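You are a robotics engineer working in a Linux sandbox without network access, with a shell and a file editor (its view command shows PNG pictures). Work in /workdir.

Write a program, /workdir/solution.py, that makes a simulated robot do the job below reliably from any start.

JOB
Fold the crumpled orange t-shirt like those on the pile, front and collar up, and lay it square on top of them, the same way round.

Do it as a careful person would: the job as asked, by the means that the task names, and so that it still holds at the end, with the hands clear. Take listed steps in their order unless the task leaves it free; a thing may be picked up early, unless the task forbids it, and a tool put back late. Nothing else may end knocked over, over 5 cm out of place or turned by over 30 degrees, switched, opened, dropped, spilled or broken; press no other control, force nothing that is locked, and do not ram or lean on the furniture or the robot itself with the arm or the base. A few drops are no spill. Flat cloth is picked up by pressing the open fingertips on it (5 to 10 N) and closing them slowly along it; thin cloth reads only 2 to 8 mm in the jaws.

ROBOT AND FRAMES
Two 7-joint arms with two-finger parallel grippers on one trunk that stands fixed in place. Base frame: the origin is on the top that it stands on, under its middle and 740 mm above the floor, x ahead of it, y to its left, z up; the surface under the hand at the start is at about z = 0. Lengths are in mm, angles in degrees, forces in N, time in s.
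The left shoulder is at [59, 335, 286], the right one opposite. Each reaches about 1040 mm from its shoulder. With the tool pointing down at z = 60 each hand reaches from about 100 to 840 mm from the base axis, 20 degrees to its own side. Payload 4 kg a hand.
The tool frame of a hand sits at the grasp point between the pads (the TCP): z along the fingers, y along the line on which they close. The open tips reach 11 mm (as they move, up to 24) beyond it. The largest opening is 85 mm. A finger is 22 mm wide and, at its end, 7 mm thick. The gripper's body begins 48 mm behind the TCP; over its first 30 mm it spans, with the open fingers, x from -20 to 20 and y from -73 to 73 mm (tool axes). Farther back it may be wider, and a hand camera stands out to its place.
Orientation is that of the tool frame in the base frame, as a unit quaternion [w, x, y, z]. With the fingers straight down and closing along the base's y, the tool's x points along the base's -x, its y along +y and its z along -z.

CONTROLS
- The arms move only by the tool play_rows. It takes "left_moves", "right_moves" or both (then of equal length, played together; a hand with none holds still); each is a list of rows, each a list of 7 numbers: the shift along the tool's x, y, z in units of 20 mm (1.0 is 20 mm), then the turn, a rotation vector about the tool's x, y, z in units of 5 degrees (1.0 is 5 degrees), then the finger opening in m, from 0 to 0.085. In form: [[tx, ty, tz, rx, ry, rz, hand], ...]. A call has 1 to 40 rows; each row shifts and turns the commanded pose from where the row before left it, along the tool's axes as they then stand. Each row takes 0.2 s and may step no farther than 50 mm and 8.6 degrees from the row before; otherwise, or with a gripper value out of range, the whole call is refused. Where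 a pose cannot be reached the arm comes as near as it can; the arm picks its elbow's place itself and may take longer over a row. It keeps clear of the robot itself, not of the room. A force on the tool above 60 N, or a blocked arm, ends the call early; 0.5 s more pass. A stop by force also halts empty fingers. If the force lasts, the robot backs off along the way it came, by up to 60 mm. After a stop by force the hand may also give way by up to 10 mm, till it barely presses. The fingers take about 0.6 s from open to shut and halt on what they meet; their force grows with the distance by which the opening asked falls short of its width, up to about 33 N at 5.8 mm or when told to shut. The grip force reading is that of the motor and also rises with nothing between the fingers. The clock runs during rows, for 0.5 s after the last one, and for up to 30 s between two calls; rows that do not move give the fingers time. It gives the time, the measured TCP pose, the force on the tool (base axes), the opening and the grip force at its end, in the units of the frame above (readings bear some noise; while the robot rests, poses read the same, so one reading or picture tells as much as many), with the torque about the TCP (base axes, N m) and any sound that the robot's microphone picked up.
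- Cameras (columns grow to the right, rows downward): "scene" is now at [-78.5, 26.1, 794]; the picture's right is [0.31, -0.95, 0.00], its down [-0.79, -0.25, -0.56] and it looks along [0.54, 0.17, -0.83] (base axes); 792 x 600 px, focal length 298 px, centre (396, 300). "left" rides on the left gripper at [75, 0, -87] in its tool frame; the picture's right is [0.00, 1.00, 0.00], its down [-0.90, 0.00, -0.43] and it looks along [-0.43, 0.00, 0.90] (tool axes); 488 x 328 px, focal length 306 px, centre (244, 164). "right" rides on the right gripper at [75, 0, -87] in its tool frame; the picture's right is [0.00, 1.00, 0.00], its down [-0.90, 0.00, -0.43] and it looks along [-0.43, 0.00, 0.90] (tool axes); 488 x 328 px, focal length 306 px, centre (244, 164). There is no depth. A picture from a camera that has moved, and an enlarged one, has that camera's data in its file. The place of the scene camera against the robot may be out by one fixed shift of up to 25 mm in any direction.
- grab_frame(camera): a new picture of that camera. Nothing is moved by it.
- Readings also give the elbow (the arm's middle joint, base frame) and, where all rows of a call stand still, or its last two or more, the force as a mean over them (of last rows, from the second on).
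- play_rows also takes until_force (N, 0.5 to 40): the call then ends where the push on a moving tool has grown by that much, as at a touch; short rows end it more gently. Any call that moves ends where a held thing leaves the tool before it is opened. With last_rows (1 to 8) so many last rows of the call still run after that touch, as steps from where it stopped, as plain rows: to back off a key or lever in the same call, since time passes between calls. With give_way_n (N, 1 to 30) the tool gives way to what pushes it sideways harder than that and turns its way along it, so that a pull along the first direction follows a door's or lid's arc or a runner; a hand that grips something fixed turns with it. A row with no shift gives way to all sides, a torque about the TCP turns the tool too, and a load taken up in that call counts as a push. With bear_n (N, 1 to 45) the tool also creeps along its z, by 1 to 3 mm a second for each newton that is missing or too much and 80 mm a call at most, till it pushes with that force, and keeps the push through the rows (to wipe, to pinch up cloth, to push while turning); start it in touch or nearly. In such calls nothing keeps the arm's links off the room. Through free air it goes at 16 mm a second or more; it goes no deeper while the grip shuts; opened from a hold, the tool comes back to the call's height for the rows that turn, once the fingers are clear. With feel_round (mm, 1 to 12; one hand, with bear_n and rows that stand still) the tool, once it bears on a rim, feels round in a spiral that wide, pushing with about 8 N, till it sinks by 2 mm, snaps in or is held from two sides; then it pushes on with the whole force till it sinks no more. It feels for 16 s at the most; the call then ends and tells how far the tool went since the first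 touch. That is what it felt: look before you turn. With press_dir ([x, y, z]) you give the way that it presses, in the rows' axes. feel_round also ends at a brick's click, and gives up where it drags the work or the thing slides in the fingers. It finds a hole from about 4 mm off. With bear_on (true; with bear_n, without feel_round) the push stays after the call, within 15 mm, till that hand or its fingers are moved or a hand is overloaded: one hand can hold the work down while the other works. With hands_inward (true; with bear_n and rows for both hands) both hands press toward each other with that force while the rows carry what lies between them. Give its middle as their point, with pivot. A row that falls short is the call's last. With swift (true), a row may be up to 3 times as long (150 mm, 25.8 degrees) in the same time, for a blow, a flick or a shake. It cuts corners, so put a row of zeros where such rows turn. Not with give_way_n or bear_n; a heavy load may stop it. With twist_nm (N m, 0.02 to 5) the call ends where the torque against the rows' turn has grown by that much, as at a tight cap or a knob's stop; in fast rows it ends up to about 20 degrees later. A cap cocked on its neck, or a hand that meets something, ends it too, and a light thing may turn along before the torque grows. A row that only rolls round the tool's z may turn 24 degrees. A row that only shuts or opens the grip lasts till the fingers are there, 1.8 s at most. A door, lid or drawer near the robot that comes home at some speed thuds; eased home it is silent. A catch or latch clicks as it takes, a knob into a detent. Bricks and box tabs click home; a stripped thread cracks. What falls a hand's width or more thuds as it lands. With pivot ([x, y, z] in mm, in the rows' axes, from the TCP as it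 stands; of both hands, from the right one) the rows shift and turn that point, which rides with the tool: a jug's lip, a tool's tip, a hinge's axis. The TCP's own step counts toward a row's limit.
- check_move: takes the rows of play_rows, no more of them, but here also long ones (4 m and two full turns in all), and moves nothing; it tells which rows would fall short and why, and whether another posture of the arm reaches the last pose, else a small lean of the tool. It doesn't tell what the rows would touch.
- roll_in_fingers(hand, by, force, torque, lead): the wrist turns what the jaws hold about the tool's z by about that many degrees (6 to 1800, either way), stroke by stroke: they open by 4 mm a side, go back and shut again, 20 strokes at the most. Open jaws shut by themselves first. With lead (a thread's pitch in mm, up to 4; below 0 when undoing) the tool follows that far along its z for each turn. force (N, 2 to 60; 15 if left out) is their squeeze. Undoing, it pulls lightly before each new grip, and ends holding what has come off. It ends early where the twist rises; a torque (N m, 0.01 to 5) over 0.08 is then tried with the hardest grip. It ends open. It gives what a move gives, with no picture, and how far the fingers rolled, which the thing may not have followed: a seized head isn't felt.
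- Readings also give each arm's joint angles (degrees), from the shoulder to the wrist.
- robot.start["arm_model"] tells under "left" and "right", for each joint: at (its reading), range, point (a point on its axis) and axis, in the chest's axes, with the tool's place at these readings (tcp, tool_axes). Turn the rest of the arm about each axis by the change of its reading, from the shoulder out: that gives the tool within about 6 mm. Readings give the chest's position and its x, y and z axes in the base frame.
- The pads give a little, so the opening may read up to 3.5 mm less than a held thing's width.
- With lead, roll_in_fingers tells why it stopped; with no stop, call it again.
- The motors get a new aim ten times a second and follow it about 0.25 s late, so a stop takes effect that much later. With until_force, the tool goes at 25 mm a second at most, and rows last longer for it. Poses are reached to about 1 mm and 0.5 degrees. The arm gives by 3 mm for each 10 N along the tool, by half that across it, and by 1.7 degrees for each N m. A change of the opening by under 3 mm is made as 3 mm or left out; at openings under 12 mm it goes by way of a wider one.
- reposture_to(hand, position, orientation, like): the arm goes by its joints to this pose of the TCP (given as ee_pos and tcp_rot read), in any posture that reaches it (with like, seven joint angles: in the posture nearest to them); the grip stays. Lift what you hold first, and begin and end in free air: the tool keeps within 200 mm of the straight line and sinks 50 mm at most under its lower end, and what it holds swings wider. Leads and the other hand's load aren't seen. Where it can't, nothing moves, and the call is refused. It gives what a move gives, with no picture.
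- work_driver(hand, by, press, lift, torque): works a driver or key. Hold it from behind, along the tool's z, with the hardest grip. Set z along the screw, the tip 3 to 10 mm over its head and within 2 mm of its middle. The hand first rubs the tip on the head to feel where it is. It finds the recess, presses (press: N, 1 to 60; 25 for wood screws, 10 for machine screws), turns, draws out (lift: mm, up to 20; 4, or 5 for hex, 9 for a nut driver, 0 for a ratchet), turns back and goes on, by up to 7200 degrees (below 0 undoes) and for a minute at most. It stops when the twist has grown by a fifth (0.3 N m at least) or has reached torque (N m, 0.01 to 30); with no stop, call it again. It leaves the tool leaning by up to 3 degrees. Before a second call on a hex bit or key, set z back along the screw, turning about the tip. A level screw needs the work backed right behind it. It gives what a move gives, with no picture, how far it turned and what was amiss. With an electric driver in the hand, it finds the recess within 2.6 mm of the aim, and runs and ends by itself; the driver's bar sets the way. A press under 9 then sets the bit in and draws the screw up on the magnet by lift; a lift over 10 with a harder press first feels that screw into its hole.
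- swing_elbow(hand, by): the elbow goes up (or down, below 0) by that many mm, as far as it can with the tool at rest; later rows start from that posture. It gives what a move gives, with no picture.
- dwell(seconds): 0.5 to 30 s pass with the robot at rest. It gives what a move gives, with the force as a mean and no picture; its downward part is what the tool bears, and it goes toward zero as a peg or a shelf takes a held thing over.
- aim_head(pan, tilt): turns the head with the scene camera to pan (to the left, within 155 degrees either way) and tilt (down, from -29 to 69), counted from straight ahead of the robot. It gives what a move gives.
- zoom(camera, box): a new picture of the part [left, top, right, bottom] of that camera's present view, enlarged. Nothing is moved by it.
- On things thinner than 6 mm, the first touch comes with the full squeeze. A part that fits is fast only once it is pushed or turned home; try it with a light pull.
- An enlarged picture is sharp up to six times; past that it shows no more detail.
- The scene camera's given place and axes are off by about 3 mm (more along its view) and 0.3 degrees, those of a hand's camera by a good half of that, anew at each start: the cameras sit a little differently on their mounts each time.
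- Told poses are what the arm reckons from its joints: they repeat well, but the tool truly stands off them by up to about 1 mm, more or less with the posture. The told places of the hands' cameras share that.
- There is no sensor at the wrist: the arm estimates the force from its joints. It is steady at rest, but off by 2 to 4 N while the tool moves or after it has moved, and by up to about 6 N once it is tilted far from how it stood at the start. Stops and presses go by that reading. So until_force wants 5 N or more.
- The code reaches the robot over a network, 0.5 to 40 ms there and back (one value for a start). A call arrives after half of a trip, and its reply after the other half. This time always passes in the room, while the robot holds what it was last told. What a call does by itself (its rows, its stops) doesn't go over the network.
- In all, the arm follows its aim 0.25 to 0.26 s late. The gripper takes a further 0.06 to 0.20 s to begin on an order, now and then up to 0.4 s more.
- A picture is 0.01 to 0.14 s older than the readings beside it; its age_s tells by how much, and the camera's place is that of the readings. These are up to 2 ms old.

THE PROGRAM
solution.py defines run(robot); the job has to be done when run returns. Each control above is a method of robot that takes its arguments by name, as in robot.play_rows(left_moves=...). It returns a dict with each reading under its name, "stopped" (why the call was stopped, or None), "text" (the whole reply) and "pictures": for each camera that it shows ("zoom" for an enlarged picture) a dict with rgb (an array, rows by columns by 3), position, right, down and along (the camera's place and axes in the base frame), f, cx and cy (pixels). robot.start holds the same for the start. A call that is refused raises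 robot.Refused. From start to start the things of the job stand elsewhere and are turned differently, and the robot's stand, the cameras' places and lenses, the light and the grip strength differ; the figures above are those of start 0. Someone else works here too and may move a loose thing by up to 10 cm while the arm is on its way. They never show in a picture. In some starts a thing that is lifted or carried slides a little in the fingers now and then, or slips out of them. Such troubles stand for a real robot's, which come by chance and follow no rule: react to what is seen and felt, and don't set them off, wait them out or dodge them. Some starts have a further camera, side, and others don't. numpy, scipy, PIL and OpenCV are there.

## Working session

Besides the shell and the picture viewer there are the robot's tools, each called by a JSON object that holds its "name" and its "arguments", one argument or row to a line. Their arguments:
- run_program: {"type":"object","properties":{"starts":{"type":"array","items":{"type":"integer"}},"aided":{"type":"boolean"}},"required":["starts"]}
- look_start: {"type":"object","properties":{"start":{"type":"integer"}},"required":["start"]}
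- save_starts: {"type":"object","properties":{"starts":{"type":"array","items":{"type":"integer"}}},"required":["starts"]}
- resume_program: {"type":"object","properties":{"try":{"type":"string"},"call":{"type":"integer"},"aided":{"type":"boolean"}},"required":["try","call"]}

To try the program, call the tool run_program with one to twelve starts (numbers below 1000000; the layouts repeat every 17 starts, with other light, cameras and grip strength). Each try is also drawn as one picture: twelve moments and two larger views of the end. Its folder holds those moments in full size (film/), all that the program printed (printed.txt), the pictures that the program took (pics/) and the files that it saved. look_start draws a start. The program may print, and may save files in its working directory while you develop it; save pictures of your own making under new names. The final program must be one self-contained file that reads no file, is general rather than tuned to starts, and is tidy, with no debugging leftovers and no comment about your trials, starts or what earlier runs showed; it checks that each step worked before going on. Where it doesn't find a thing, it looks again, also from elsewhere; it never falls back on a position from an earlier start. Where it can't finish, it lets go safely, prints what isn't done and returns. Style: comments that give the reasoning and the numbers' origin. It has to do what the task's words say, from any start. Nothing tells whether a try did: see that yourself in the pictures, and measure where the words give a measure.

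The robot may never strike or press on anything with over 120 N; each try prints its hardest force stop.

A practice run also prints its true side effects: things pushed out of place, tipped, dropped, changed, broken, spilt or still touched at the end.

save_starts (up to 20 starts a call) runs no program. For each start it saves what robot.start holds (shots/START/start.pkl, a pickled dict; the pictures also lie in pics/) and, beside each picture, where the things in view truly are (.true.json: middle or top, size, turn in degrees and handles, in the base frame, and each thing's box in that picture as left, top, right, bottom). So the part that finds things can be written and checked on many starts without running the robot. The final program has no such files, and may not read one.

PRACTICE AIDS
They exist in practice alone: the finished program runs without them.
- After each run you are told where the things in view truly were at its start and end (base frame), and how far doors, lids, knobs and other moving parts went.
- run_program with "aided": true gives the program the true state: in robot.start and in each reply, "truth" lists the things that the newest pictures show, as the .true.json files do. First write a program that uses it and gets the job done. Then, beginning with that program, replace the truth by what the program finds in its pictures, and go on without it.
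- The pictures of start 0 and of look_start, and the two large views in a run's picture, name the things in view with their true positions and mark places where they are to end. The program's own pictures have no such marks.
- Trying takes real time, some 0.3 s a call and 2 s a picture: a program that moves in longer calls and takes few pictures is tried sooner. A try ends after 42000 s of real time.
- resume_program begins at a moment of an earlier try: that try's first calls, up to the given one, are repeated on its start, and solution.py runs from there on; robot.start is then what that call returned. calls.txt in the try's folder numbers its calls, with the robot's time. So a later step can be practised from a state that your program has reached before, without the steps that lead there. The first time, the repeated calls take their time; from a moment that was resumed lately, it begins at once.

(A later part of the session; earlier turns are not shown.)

View /workdir/dev/m.png

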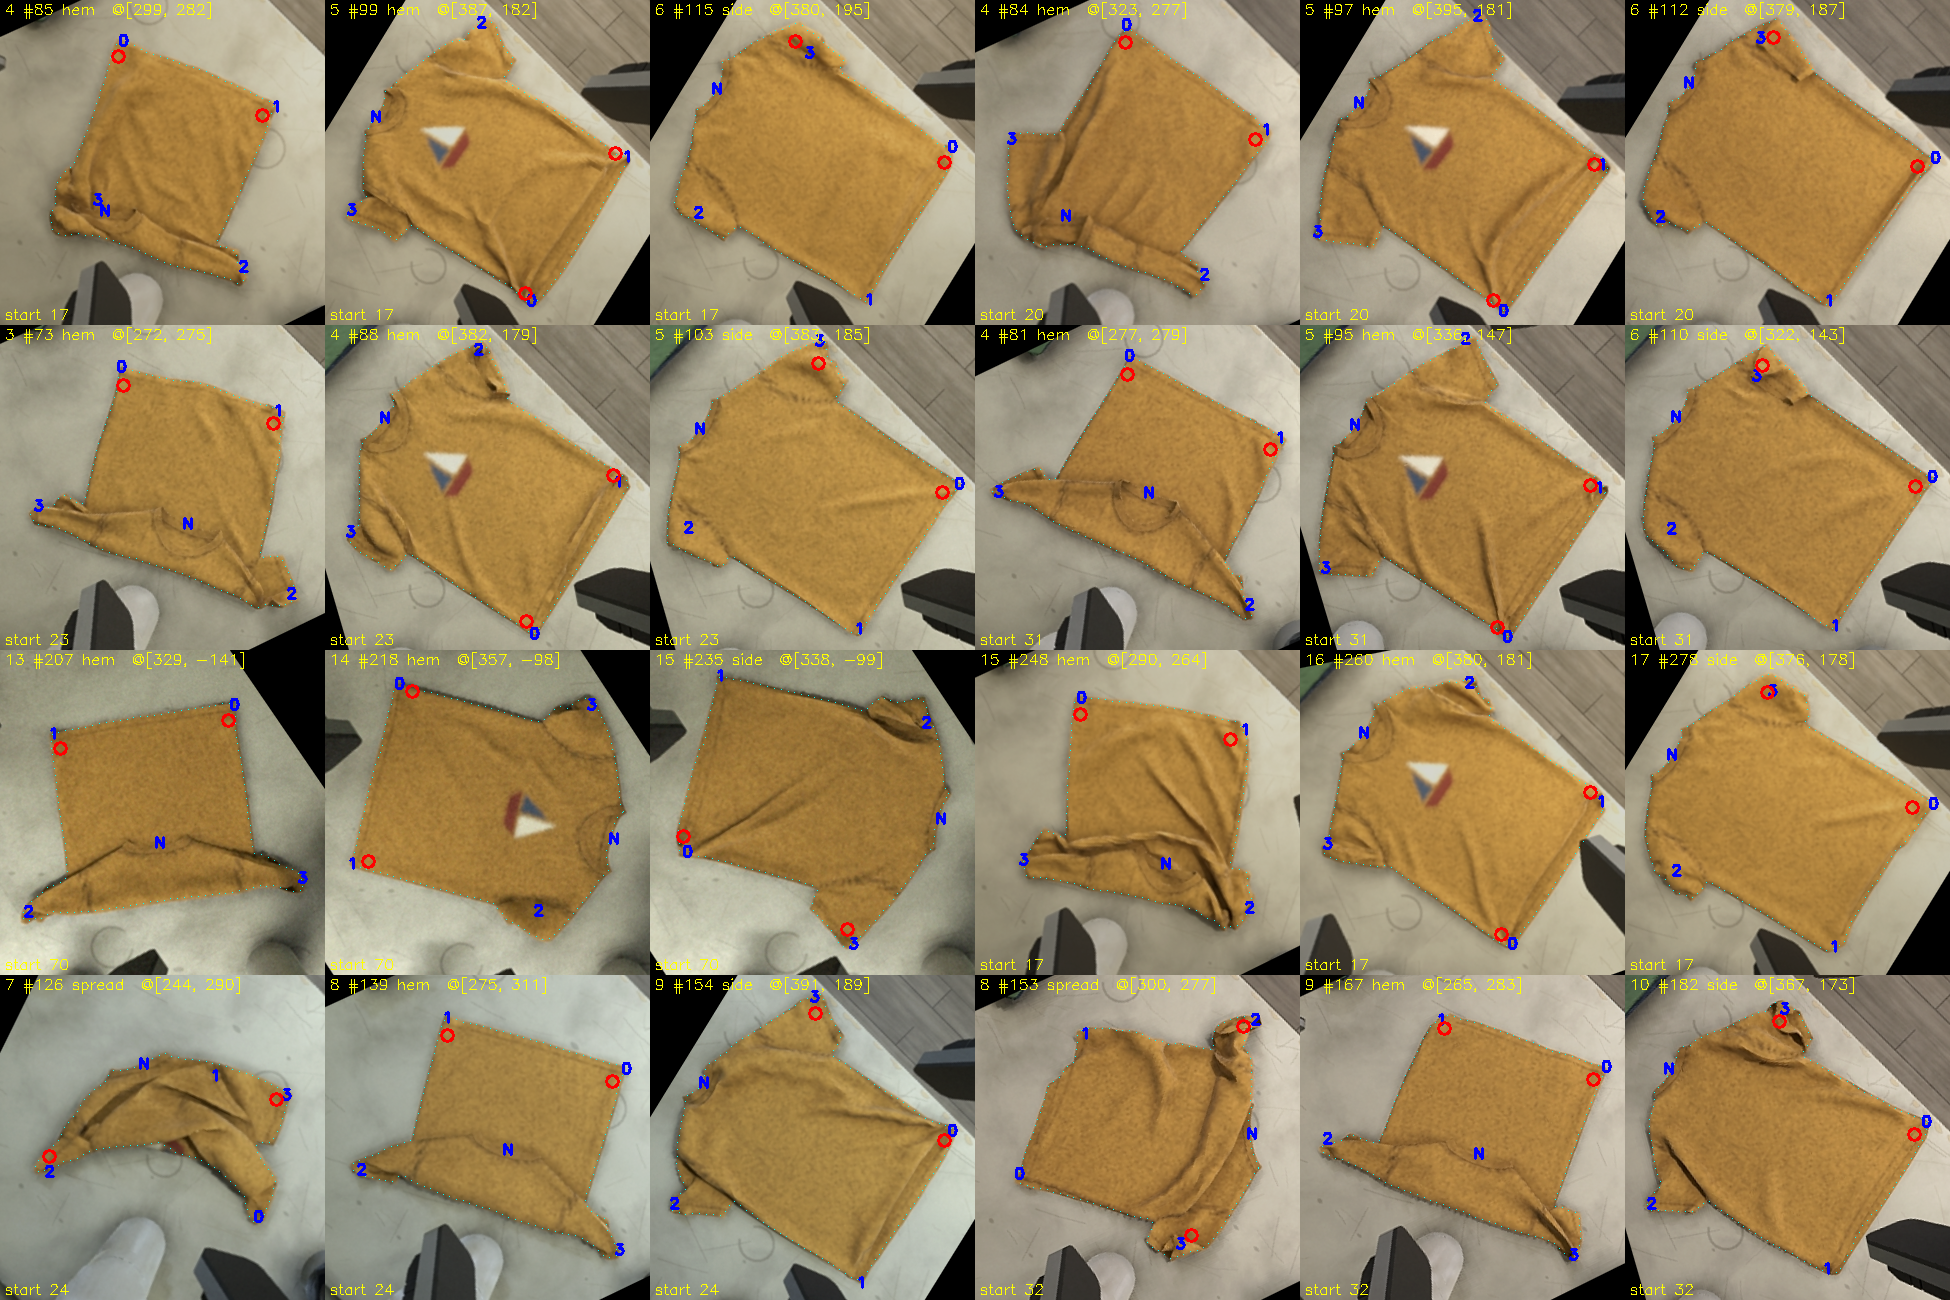

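```bash
cd /workdir/dev; for k in 23 31 24; do echo "== $k"; grep -n -B7 -A7 "Trying again: \(a move\|no free\)" ../runs/025_start$k/log.txt | grep -v " pic " | cut -c1-330; done; for k in 70 77 79; do echo "== $k"; grep -E "\] push|thing .*folded|find_pile" ../runs/025_start$k/log.txt | sed "s/'name': 'folded small t-shirt', //; s/'size.*'yaw'/yaw/; s/, 'foot.*//" | cut -c1-250; done
```

```text
== 23
216-#152 [1811s t=339.1 cpu0.0] pinch1  [311,255,28] F[1,2,7] o4.4 g29 q[15,33,2,133,-9,23,-153] | [412,179,29] F[0,-2,9] o3.7 g28 q[44,64,-11,54,-3,69,-80]
217-#153 [1863s t=342.7 cpu0.0] lead15  [124,-55,48] F[1,1,2] o3.7 g28 q[61,38,-11,113,-14,36,-156] | [226,-128,45] F[-1,2,0] o3.7 g29 q[18,33,-19,134,-12,23,-55]
218-#154 [1890s t=344.8 cpu0.0] release7  [96,-100,119] F[0,2,-1] o15.6 g0 q[70,33,-6,103,-16,49,-162] | [198,-173,115] F[1,-1,0] o15.6 g0 q[7,17,-24,138,-13,37,-52]
219-== step after call 154 things [(array([676., 494.]), 410), (array([-224.,  141.]), 402)] ['side', 'tow', 'half']
220-#155 [1891s t=346.6 cpu0.0] straighten0  [96,-100,118] F[0,2,-1] o15.6 g0 q[70,33,-6,103,-16,49,-162] | [198,-173,115] F[2,0,1] o15.6 g0 q[26,15,-2,138,-22,39,-41]
221-#156 [1894s t=350.4 cpu0.2] look_at11  [295,37,233] F[-2,0,1] o52.4 g0 q[24,12,4,123,-50,55,-163] | [233,-76,235] F[-1,0,0] o52.0 g0 q[24,4,-8,123,-28,56,-45]
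222-#157 [1895s t=352.6 cpu0.0] look_at11 stopped in row 6 (left hand): the arm was blocked (arm near the other arm); the commanded pose is now the measured one [334,84,268] F[0,-2,2] o68.3 g0 q[68,33,78,105,-51,99,-176] | [238,-38,269] F[1,-1,-1] o68.3 g0 q[48,8,-7,106,-4,67,-83]
223:Trying again: a move ended early: stopped in row 6 (left hand): the arm was blocked (arm near the other arm); the commanded pose is now the measured one
224-#158 [1897s t=354.5 cpu0.0] let_go1  [335,86,268] F[-2,-2,1] o85.3 g0 q[67,33,78,105,-51,99,-176] | [238,-38,269] F[1,-1,-1] o85.3 g0 q[48,8,-7,106,-4,67,-82]
225-#159 [1897s t=355.3 cpu0.0] let_go1  [335,84,269] F[-2,0,0] o85.3 g0 q[74,42,90,101,-51,108,-175] | [238,-38,268] F[1,-1,-1] o85.3 g0 q[48,8,-7,106,-4,67,-82]
226-== step after call 159 things [(array([676., 494.]), 410), (array([-224.,  141.]), 402)] ['side', 'tow', 'half']
227-#160 [1909s t=372.2 cpu0.0] straighten0  [335,84,269] F[-2,1,1] o85.3 g0 q[20,18,-2,99,-24,77,148] | [238,-38,269] F[1,-1,-1] o85.3 g0 q[48,8,-7,106,-4,67,-82]
228-#161 [1910s t=374.2 cpu0.0] look_at7  [380,213,336] F[-1,-2,1] o85.3 g0 q[-6,27,10,93,-40,106,134] | [243,39,341] F[2,0,-2] o85.3 g0 q[67,24,-10,73,16,98,-103]
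230-   print area 2708 at [-4. 40.] views 1
== 31
216-#153 [1761s t=337.2 cpu0.0] pinch4  [338,289,23] F[1,1,6] o60.3 g0 q[8,35,2,129,-5,25,-147] | [440,220,23] F[0,0,2] o59.2 g0 q[49,71,1,37,-14,79,-80]
217-#154 [1782s t=339.1 cpu0.0] pinch7  [323,266,28] F[3,1,5] o11.9 g2 q[12,33,1,131,-6,24,-150] | [424,197,28] F[1,3,4] o12.5 g0 q[49,66,0,49,-14,72,-79]
218-#155 [1870s t=344.6 cpu0.0] pinch1  [322,265,29] F[1,-1,7] o6.4 g13 q[13,33,2,131,-6,24,-150] | [422,197,28] F[1,0,6] o3.5 g29 q[49,66,0,49,-14,73,-78]
219-#156 [1928s t=348.2 cpu0.0] lead15  [116,-32,48] F[3,0,2] o4.9 g29 q[58,38,-16,117,-11,33,-156] | [211,-111,46] F[0,2,2] o3.5 g29 q[29,32,-10,134,-26,24,-49]
220-#157 [1957s t=350.1 cpu0.0] release7  [85,-76,118] F[2,0,1] o15.7 g0 q[67,31,-10,108,-14,47,-161] | [182,-154,116] F[1,0,0] o15.7 g0 q[26,15,-9,139,-22,37,-51]
221-== step after call 157 things [(array([644., 449.]), 410), (array([-256.,  110.]), 206)] ['side', 'tow', 'half']
222-#158 [1974s t=353.4 cpu0.0] look_at11  [218,-50,323] F[1,1,0] o85.3 g0 q[101,47,89,74,-44,118,-175] | [385,-217,339] F[0,1,0] o84.7 g0 q[10,16,8,86,-17,96,-72]
223:Trying again: a move ended early: a hand fell short
224-#159 [1974s t=354.2 cpu0.0] let_go1  [218,-50,323] F[1,1,0] o85.3 g0 q[101,47,89,74,-44,118,-175] | [385,-216,339] F[0,1,1] o84.7 g0 q[10,16,8,86,-17,96,-72]
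225-#160 [1975s t=354.9 cpu0.0] let_go1  [218,-50,323] F[1,0,0] o85.3 g0 q[101,47,89,74,-44,118,-175] | [385,-216,339] F[0,1,1] o84.7 g0 q[10,16,8,86,-17,96,-72]
226-== step after call 160 things [(array([644., 449.]), 410), (array([-256.,  110.]), 206)] ['side', 'tow', 'half']
227-#161 [1986s t=371.7 cpu0.0] straighten0  [218,-50,323] F[1,0,0] o85.3 g0 q[61,26,0,72,-8,98,145] | [385,-216,339] F[0,2,1] o84.7 g0 q[10,16,8,86,-17,96,-72]
228-#162 [1987s t=372.4 cpu0.0] look_at1  [227,-48,339] F[2,0,0] o85.3 g0 q[60,27,0,68,-9,102,142] | [383,-217,340] F[1,1,1] o84.7 g0 q[10,16,8,86,-17,96,-72]
230-   print area 2740 at [-7. 32.] views 1
== 24
284-   squared [array([201., -89., -35.]), array([210., 221.]), np.float64(11.0)] print
285-   faces_up True print
286-#207 [2939s t=445.4 cpu0.0] look_at7  [589,464,420] F[-1,-1,0] o85.2 g0 q[12,19,28,69,3,74,-46] | [463,223,499] F[1,0,-1] o85.2 g0 q[66,34,10,34,14,82,-94]
288-   find_pile {'frame': array([656., 483.,  47.]), 'size': array([192., 230.]), 'top': np.float64(36.700383996928025), 'body': array([188., 218.])}
289--- do ['stack'] t=445.4 rating 15.7
290-#209 [2943s t=450.1 cpu0.5] approach14  [450,330,260] F[0,0,1] o85.2 g0 q[10,14,12,100,-3,67,4] | [453,-328,258] F[1,1,0] o85.2 g0 q[6,14,7,100,-2,66,2]
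291:Trying again: no free way for the hands
292-#210 [2944s t=451.1 cpu0.3] let_go1  [450,330,260] F[0,0,1] o85.2 g0 q[10,14,12,100,-3,67,4] | [453,-328,258] F[1,1,0] o85.2 g0 q[6,14,7,100,-2,66,2]
293-#211 [2944s t=451.8 cpu0.0] let_go1  [450,330,260] F[0,0,0] o85.2 g0 q[10,14,12,100,-3,67,4] | [453,-328,258] F[1,1,0] o85.2 g0 q[6,14,7,100,-2,66,2]
294-== step after call 211 things [(array([658., 473.]), 401), (array([-209.,  142.]), 385)] ['side', 'tow', 'half']
295-#212 [2947s t=455.7 cpu0.0] look_at17  [224,-119,340] F[0,1,0] o85.2 g0 q[55,18,-19,81,4,73,-3] | [389,-85,422] F[0,-1,-1] o85.2 g0 q[24,18,-5,66,-11,102,7]
297-   print area 2616 at [ 5. 38.] views 1
== 70
   thing {'centre': [129.0, -555.0, 31.0], yaw: -89.0, 'tilt': 0
   thing {'centre': [128.0, -563.0, 10.0], yaw: -91.0, 'tilt': 0
   find_pile {'frame': array([ 128., -552.,  -89.]), 'size': array([188., 224.]), 'top': np.float64(41.18920252142736), 'body': array([184., 212.])}
   find_pile {'frame': array([ 133., -559.,  -88.]), 'size': array([190., 225.]), 'top': np.float64(41.18920252142736), 'body': array([186., 213.])}
#136 [1729s t=302.1 cpu0.0] push4  [276,-42,261] F[0,-2,0] o85.3 g0 q[60,19,1,92,0,68,90] | [-16,-570,32] F[-2,0,1] o39.1 g0 q[-111,36,0,127,-5,34,118]
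#137 [1732s t=304.5 cpu0.0] push9  [276,-42,261] F[0,-2,0] o85.3 g0 q[60,19,1,92,0,68,90] | [86,-566,33] F[-2,1,1] o39.1 g0 q[-97,34,-4,132,-10,29,105]
#138 [1733s t=305.4 cpu0.0] push2  [276,-42,261] F[0,-2,0] o85.3 g0 q[60,19,1,92,0,68,90] | [63,-567,33] F[-1,2,1] o39.1 g0 q[-101,34,-4,131,-9,30,108]
#139 [1734s t=306.5 cpu0.0] push2  [276,-42,261] F[0,-2,0] o85.3 g0 q[60,19,1,92,0,68,90] | [63,-567,117] F[-2,1,0] o39.1 g0 q[-100,21,-3,127,-8,48,106]
   thing {'centre': [212.0, -534.0, 31.0], yaw: -80.0, 'tilt': 0
   thing {'centre': [214.0, -535.0, 10.0], yaw: -82.0, 'tilt': 0
   find_pile {'frame': array([ 211., -534.,  -80.]), 'size': array([193., 224.]), 'top': np.float64(41.18920252142736), 'body': array([189., 212.])}
   find_pile {'frame': array([ 214., -537.,  -79.]), 'size': array([190., 225.]), 'top': np.float64(41.18920252142736), 'body': array([186., 213.])}
#308 [4464s t=664.0 cpu0.0] push4  [172,-86,261] F[2,-2,-1] o85.3 g0 q[82,19,10,92,-4,69,4] | [362,-509,31] F[0,-1,0] o39.1 g0 q[-19,37,10,118,0,33,-142]
#309 [4477s t=666.3 cpu0.0] push9  [172,-87,261] F[2,-2,-1] o85.3 g0 q[82,19,10,92,-4,69,4] | [260,-527,32] F[1,0,0] o39.1 g0 q[-28,33,12,132,2,21,-132]
#310 [4482s t=667.2 cpu0.0] push2  [172,-87,261] F[2,-2,-1] o85.3 g0 q[82,19,10,92,-4,69,4] | [282,-525,32] F[0,0,-1] o39.1 g0 q[-27,34,10,129,3,24,-136]
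#311 [4482s t=668.2 cpu0.0] push2  [172,-87,261] F[2,-1,-1] o85.3 g0 q[82,19,10,92,-4,69,4] | [281,-524,118] F[0,0,-2] o39.1 g0 q[-24,20,13,125,4,41,-135]
   thing {'centre': [136.0, -554.0, 31.0], yaw: -77.0, 'tilt': 0
   thing {'centre': [142.0, -555.0, 10.0], yaw: -79.0, 'tilt': 0
== 77
   thing {'centre': [79.0, -505.0, 31.0], yaw: -89.0, 'tilt': 0
   thing {'centre': [78.0, -513.0, 10.0], yaw: -91.0, 'tilt': 0
   find_pile {'frame': array([  76., -504.,  -90.]), 'size': array([190., 226.]), 'top': np.float64(39.97861317883707), 'body': array([186., 214.])}
   find_pile {'frame': array([  76., -504.,  -90.]), 'size': array([190., 226.]), 'top': np.float64(39.97861317883707), 'body': array([186., 214.])}
#205 [2800s t=457.4 cpu0.0] push4  [172,-86,261] F[1,0,0] o85.2 g0 q[73,19,-3,92,1,69,89] | [-74,-513,35] F[-1,-1,1] o38.4 g0 q[-123,37,-2,126,7,40,115]
#206 [2805s t=461.7 cpu0.0] push19  [172,-86,261] F[1,0,0] o85.2 g0 q[73,19,-3,92,1,69,89] | [147,-513,36] F[-2,0,-1] o38.4 g0 q[-92,36,-13,135,-8,30,88]
#207 [2806s t=462.7 cpu0.0] push2  [172,-86,261] F[1,0,0] o85.2 g0 q[73,19,-3,92,1,69,89] | [125,-512,35] F[0,-1,1] o38.4 g0 q[-96,36,-12,135,-7,30,91]
#208 [2806s t=463.6 cpu0.0] push2  [172,-86,261] F[1,0,-1] o85.2 g0 q[73,19,-3,92,1,69,89] | [126,-512,116] F[0,-1,-1] o38.4 g0 q[-97,21,-14,132,-8,48,90]
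   thing {'centre': [274.0, -472.0, 31.0], yaw: -73.0, 'tilt': 0
   thing {'centre': [270.0, -475.0, 10.0], yaw: -75.0, 'tilt': 0
   find_pile {'frame': array([ 274., -470.,  -72.]), 'size': array([187., 226.]), 'top': np.float64(39.97861317883707), 'body': array([183., 214.])}
   find_pile {'frame': array([ 281., -469.,  -78.]), 'size': array([217., 237.]), 'top': np.float64(39.97861317883707), 'body': array([213., 225.])}
== 79
   thing {'centre': [129.0, -555.0, 31.0], yaw: -89.0, 'tilt': 0
   thing {'centre': [128.0, -563.0, 10.0], yaw: -91.0, 'tilt': 0
   find_pile {'frame': array([ 126., -557.,  -90.]), 'size': array([188., 226.]), 'top': np.float64(39.98714850305287), 'body': array([184., 214.])}
   find_pile {'frame': array([ 127., -555.,  -88.]), 'size': array([191., 228.]), 'top': np.float64(39.98714850305287), 'body': array([187., 216.])}
#138 [1641s t=301.6 cpu0.0] push4  [172,-84,261] F[0,-1,2] o84.9 g0 q[83,19,11,92,-3,69,94] | [-24,-566,33] F[0,-1,1] o39.6 g0 q[-112,35,0,127,-4,34,119]
#139 [1644s t=304.5 cpu0.0] push12  [172,-84,261] F[0,-1,2] o84.9 g0 q[83,19,11,92,-3,69,94] | [118,-561,32] F[-2,-2,0] o39.6 g0 q[-92,34,-6,133,-13,28,102]
#140 [1645s t=305.4 cpu0.0] push2  [172,-84,261] F[0,-1,2] o84.9 g0 q[83,19,11,92,-3,69,94] | [96,-562,33] F[-1,-1,0] o39.6 g0 q[-96,34,-5,133,-11,28,104]
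#141 [1646s t=306.3 cpu0.0] push2  [172,-84,261] F[0,-1,2] o84.9 g0 q[83,19,11,92,-3,69,94] | [96,-562,117] F[0,-1,0] o39.6 g0 q[-95,20,-4,129,-9,46,101]
   thing {'centre': [244.0, -529.0, 31.0], yaw: -78.0, 'tilt': 0
   thing {'centre': [247.0, -531.0, 10.0], yaw: -81.0, 'tilt': 0
   find_pile {'frame': array([ 242., -535.,  -78.]), 'size': array([193., 225.]), 'top': np.float64(39.98714850305287), 'body': array([189., 213.])}
#171 [1977s t=349.7 cpu0.0] push4  [171,-85,262] F[2,-1,0] o85.1 g0 q[91,19,22,92,-8,70,8] | [389,-504,31] F[0,-2,0] o39.1 g0 q[-23,39,0,113,9,36,-152]
#172 [2012s t=352.6 cpu0.0] push12  [171,-85,262] F[1,-1,0] o85.1 g0 q[91,19,22,92,-8,70,8] | [253,-533,31] F[1,-2,0] o39.1 g0 q[-36,32,4,132,14,21,-142]
#173 [2017s t=353.5 cpu0.0] push2  [171,-85,262] F[1,-1,0] o85.1 g0 q[91,19,22,92,-8,70,8] | [275,-529,32] F[0,0,0] o39.1 g0 q[-33,33,4,130,12,24,-143]
#174 [2018s t=354.4 cpu0.0] push2  [171,-85,262] F[2,-1,0] o85.1 g0 q[91,19,22,92,-8,70,8] | [274,-528,118] F[0,-3,0] o39.1 g0 q[-36,20,0,126,10,41,-140]
   thing {'centre': [129.0, -558.0, 31.0], yaw: -76.0, 'tilt': 0
   thing {'centre': [135.0, -559.0, 10.0], yaw: -78.0, 'tilt': 0
```

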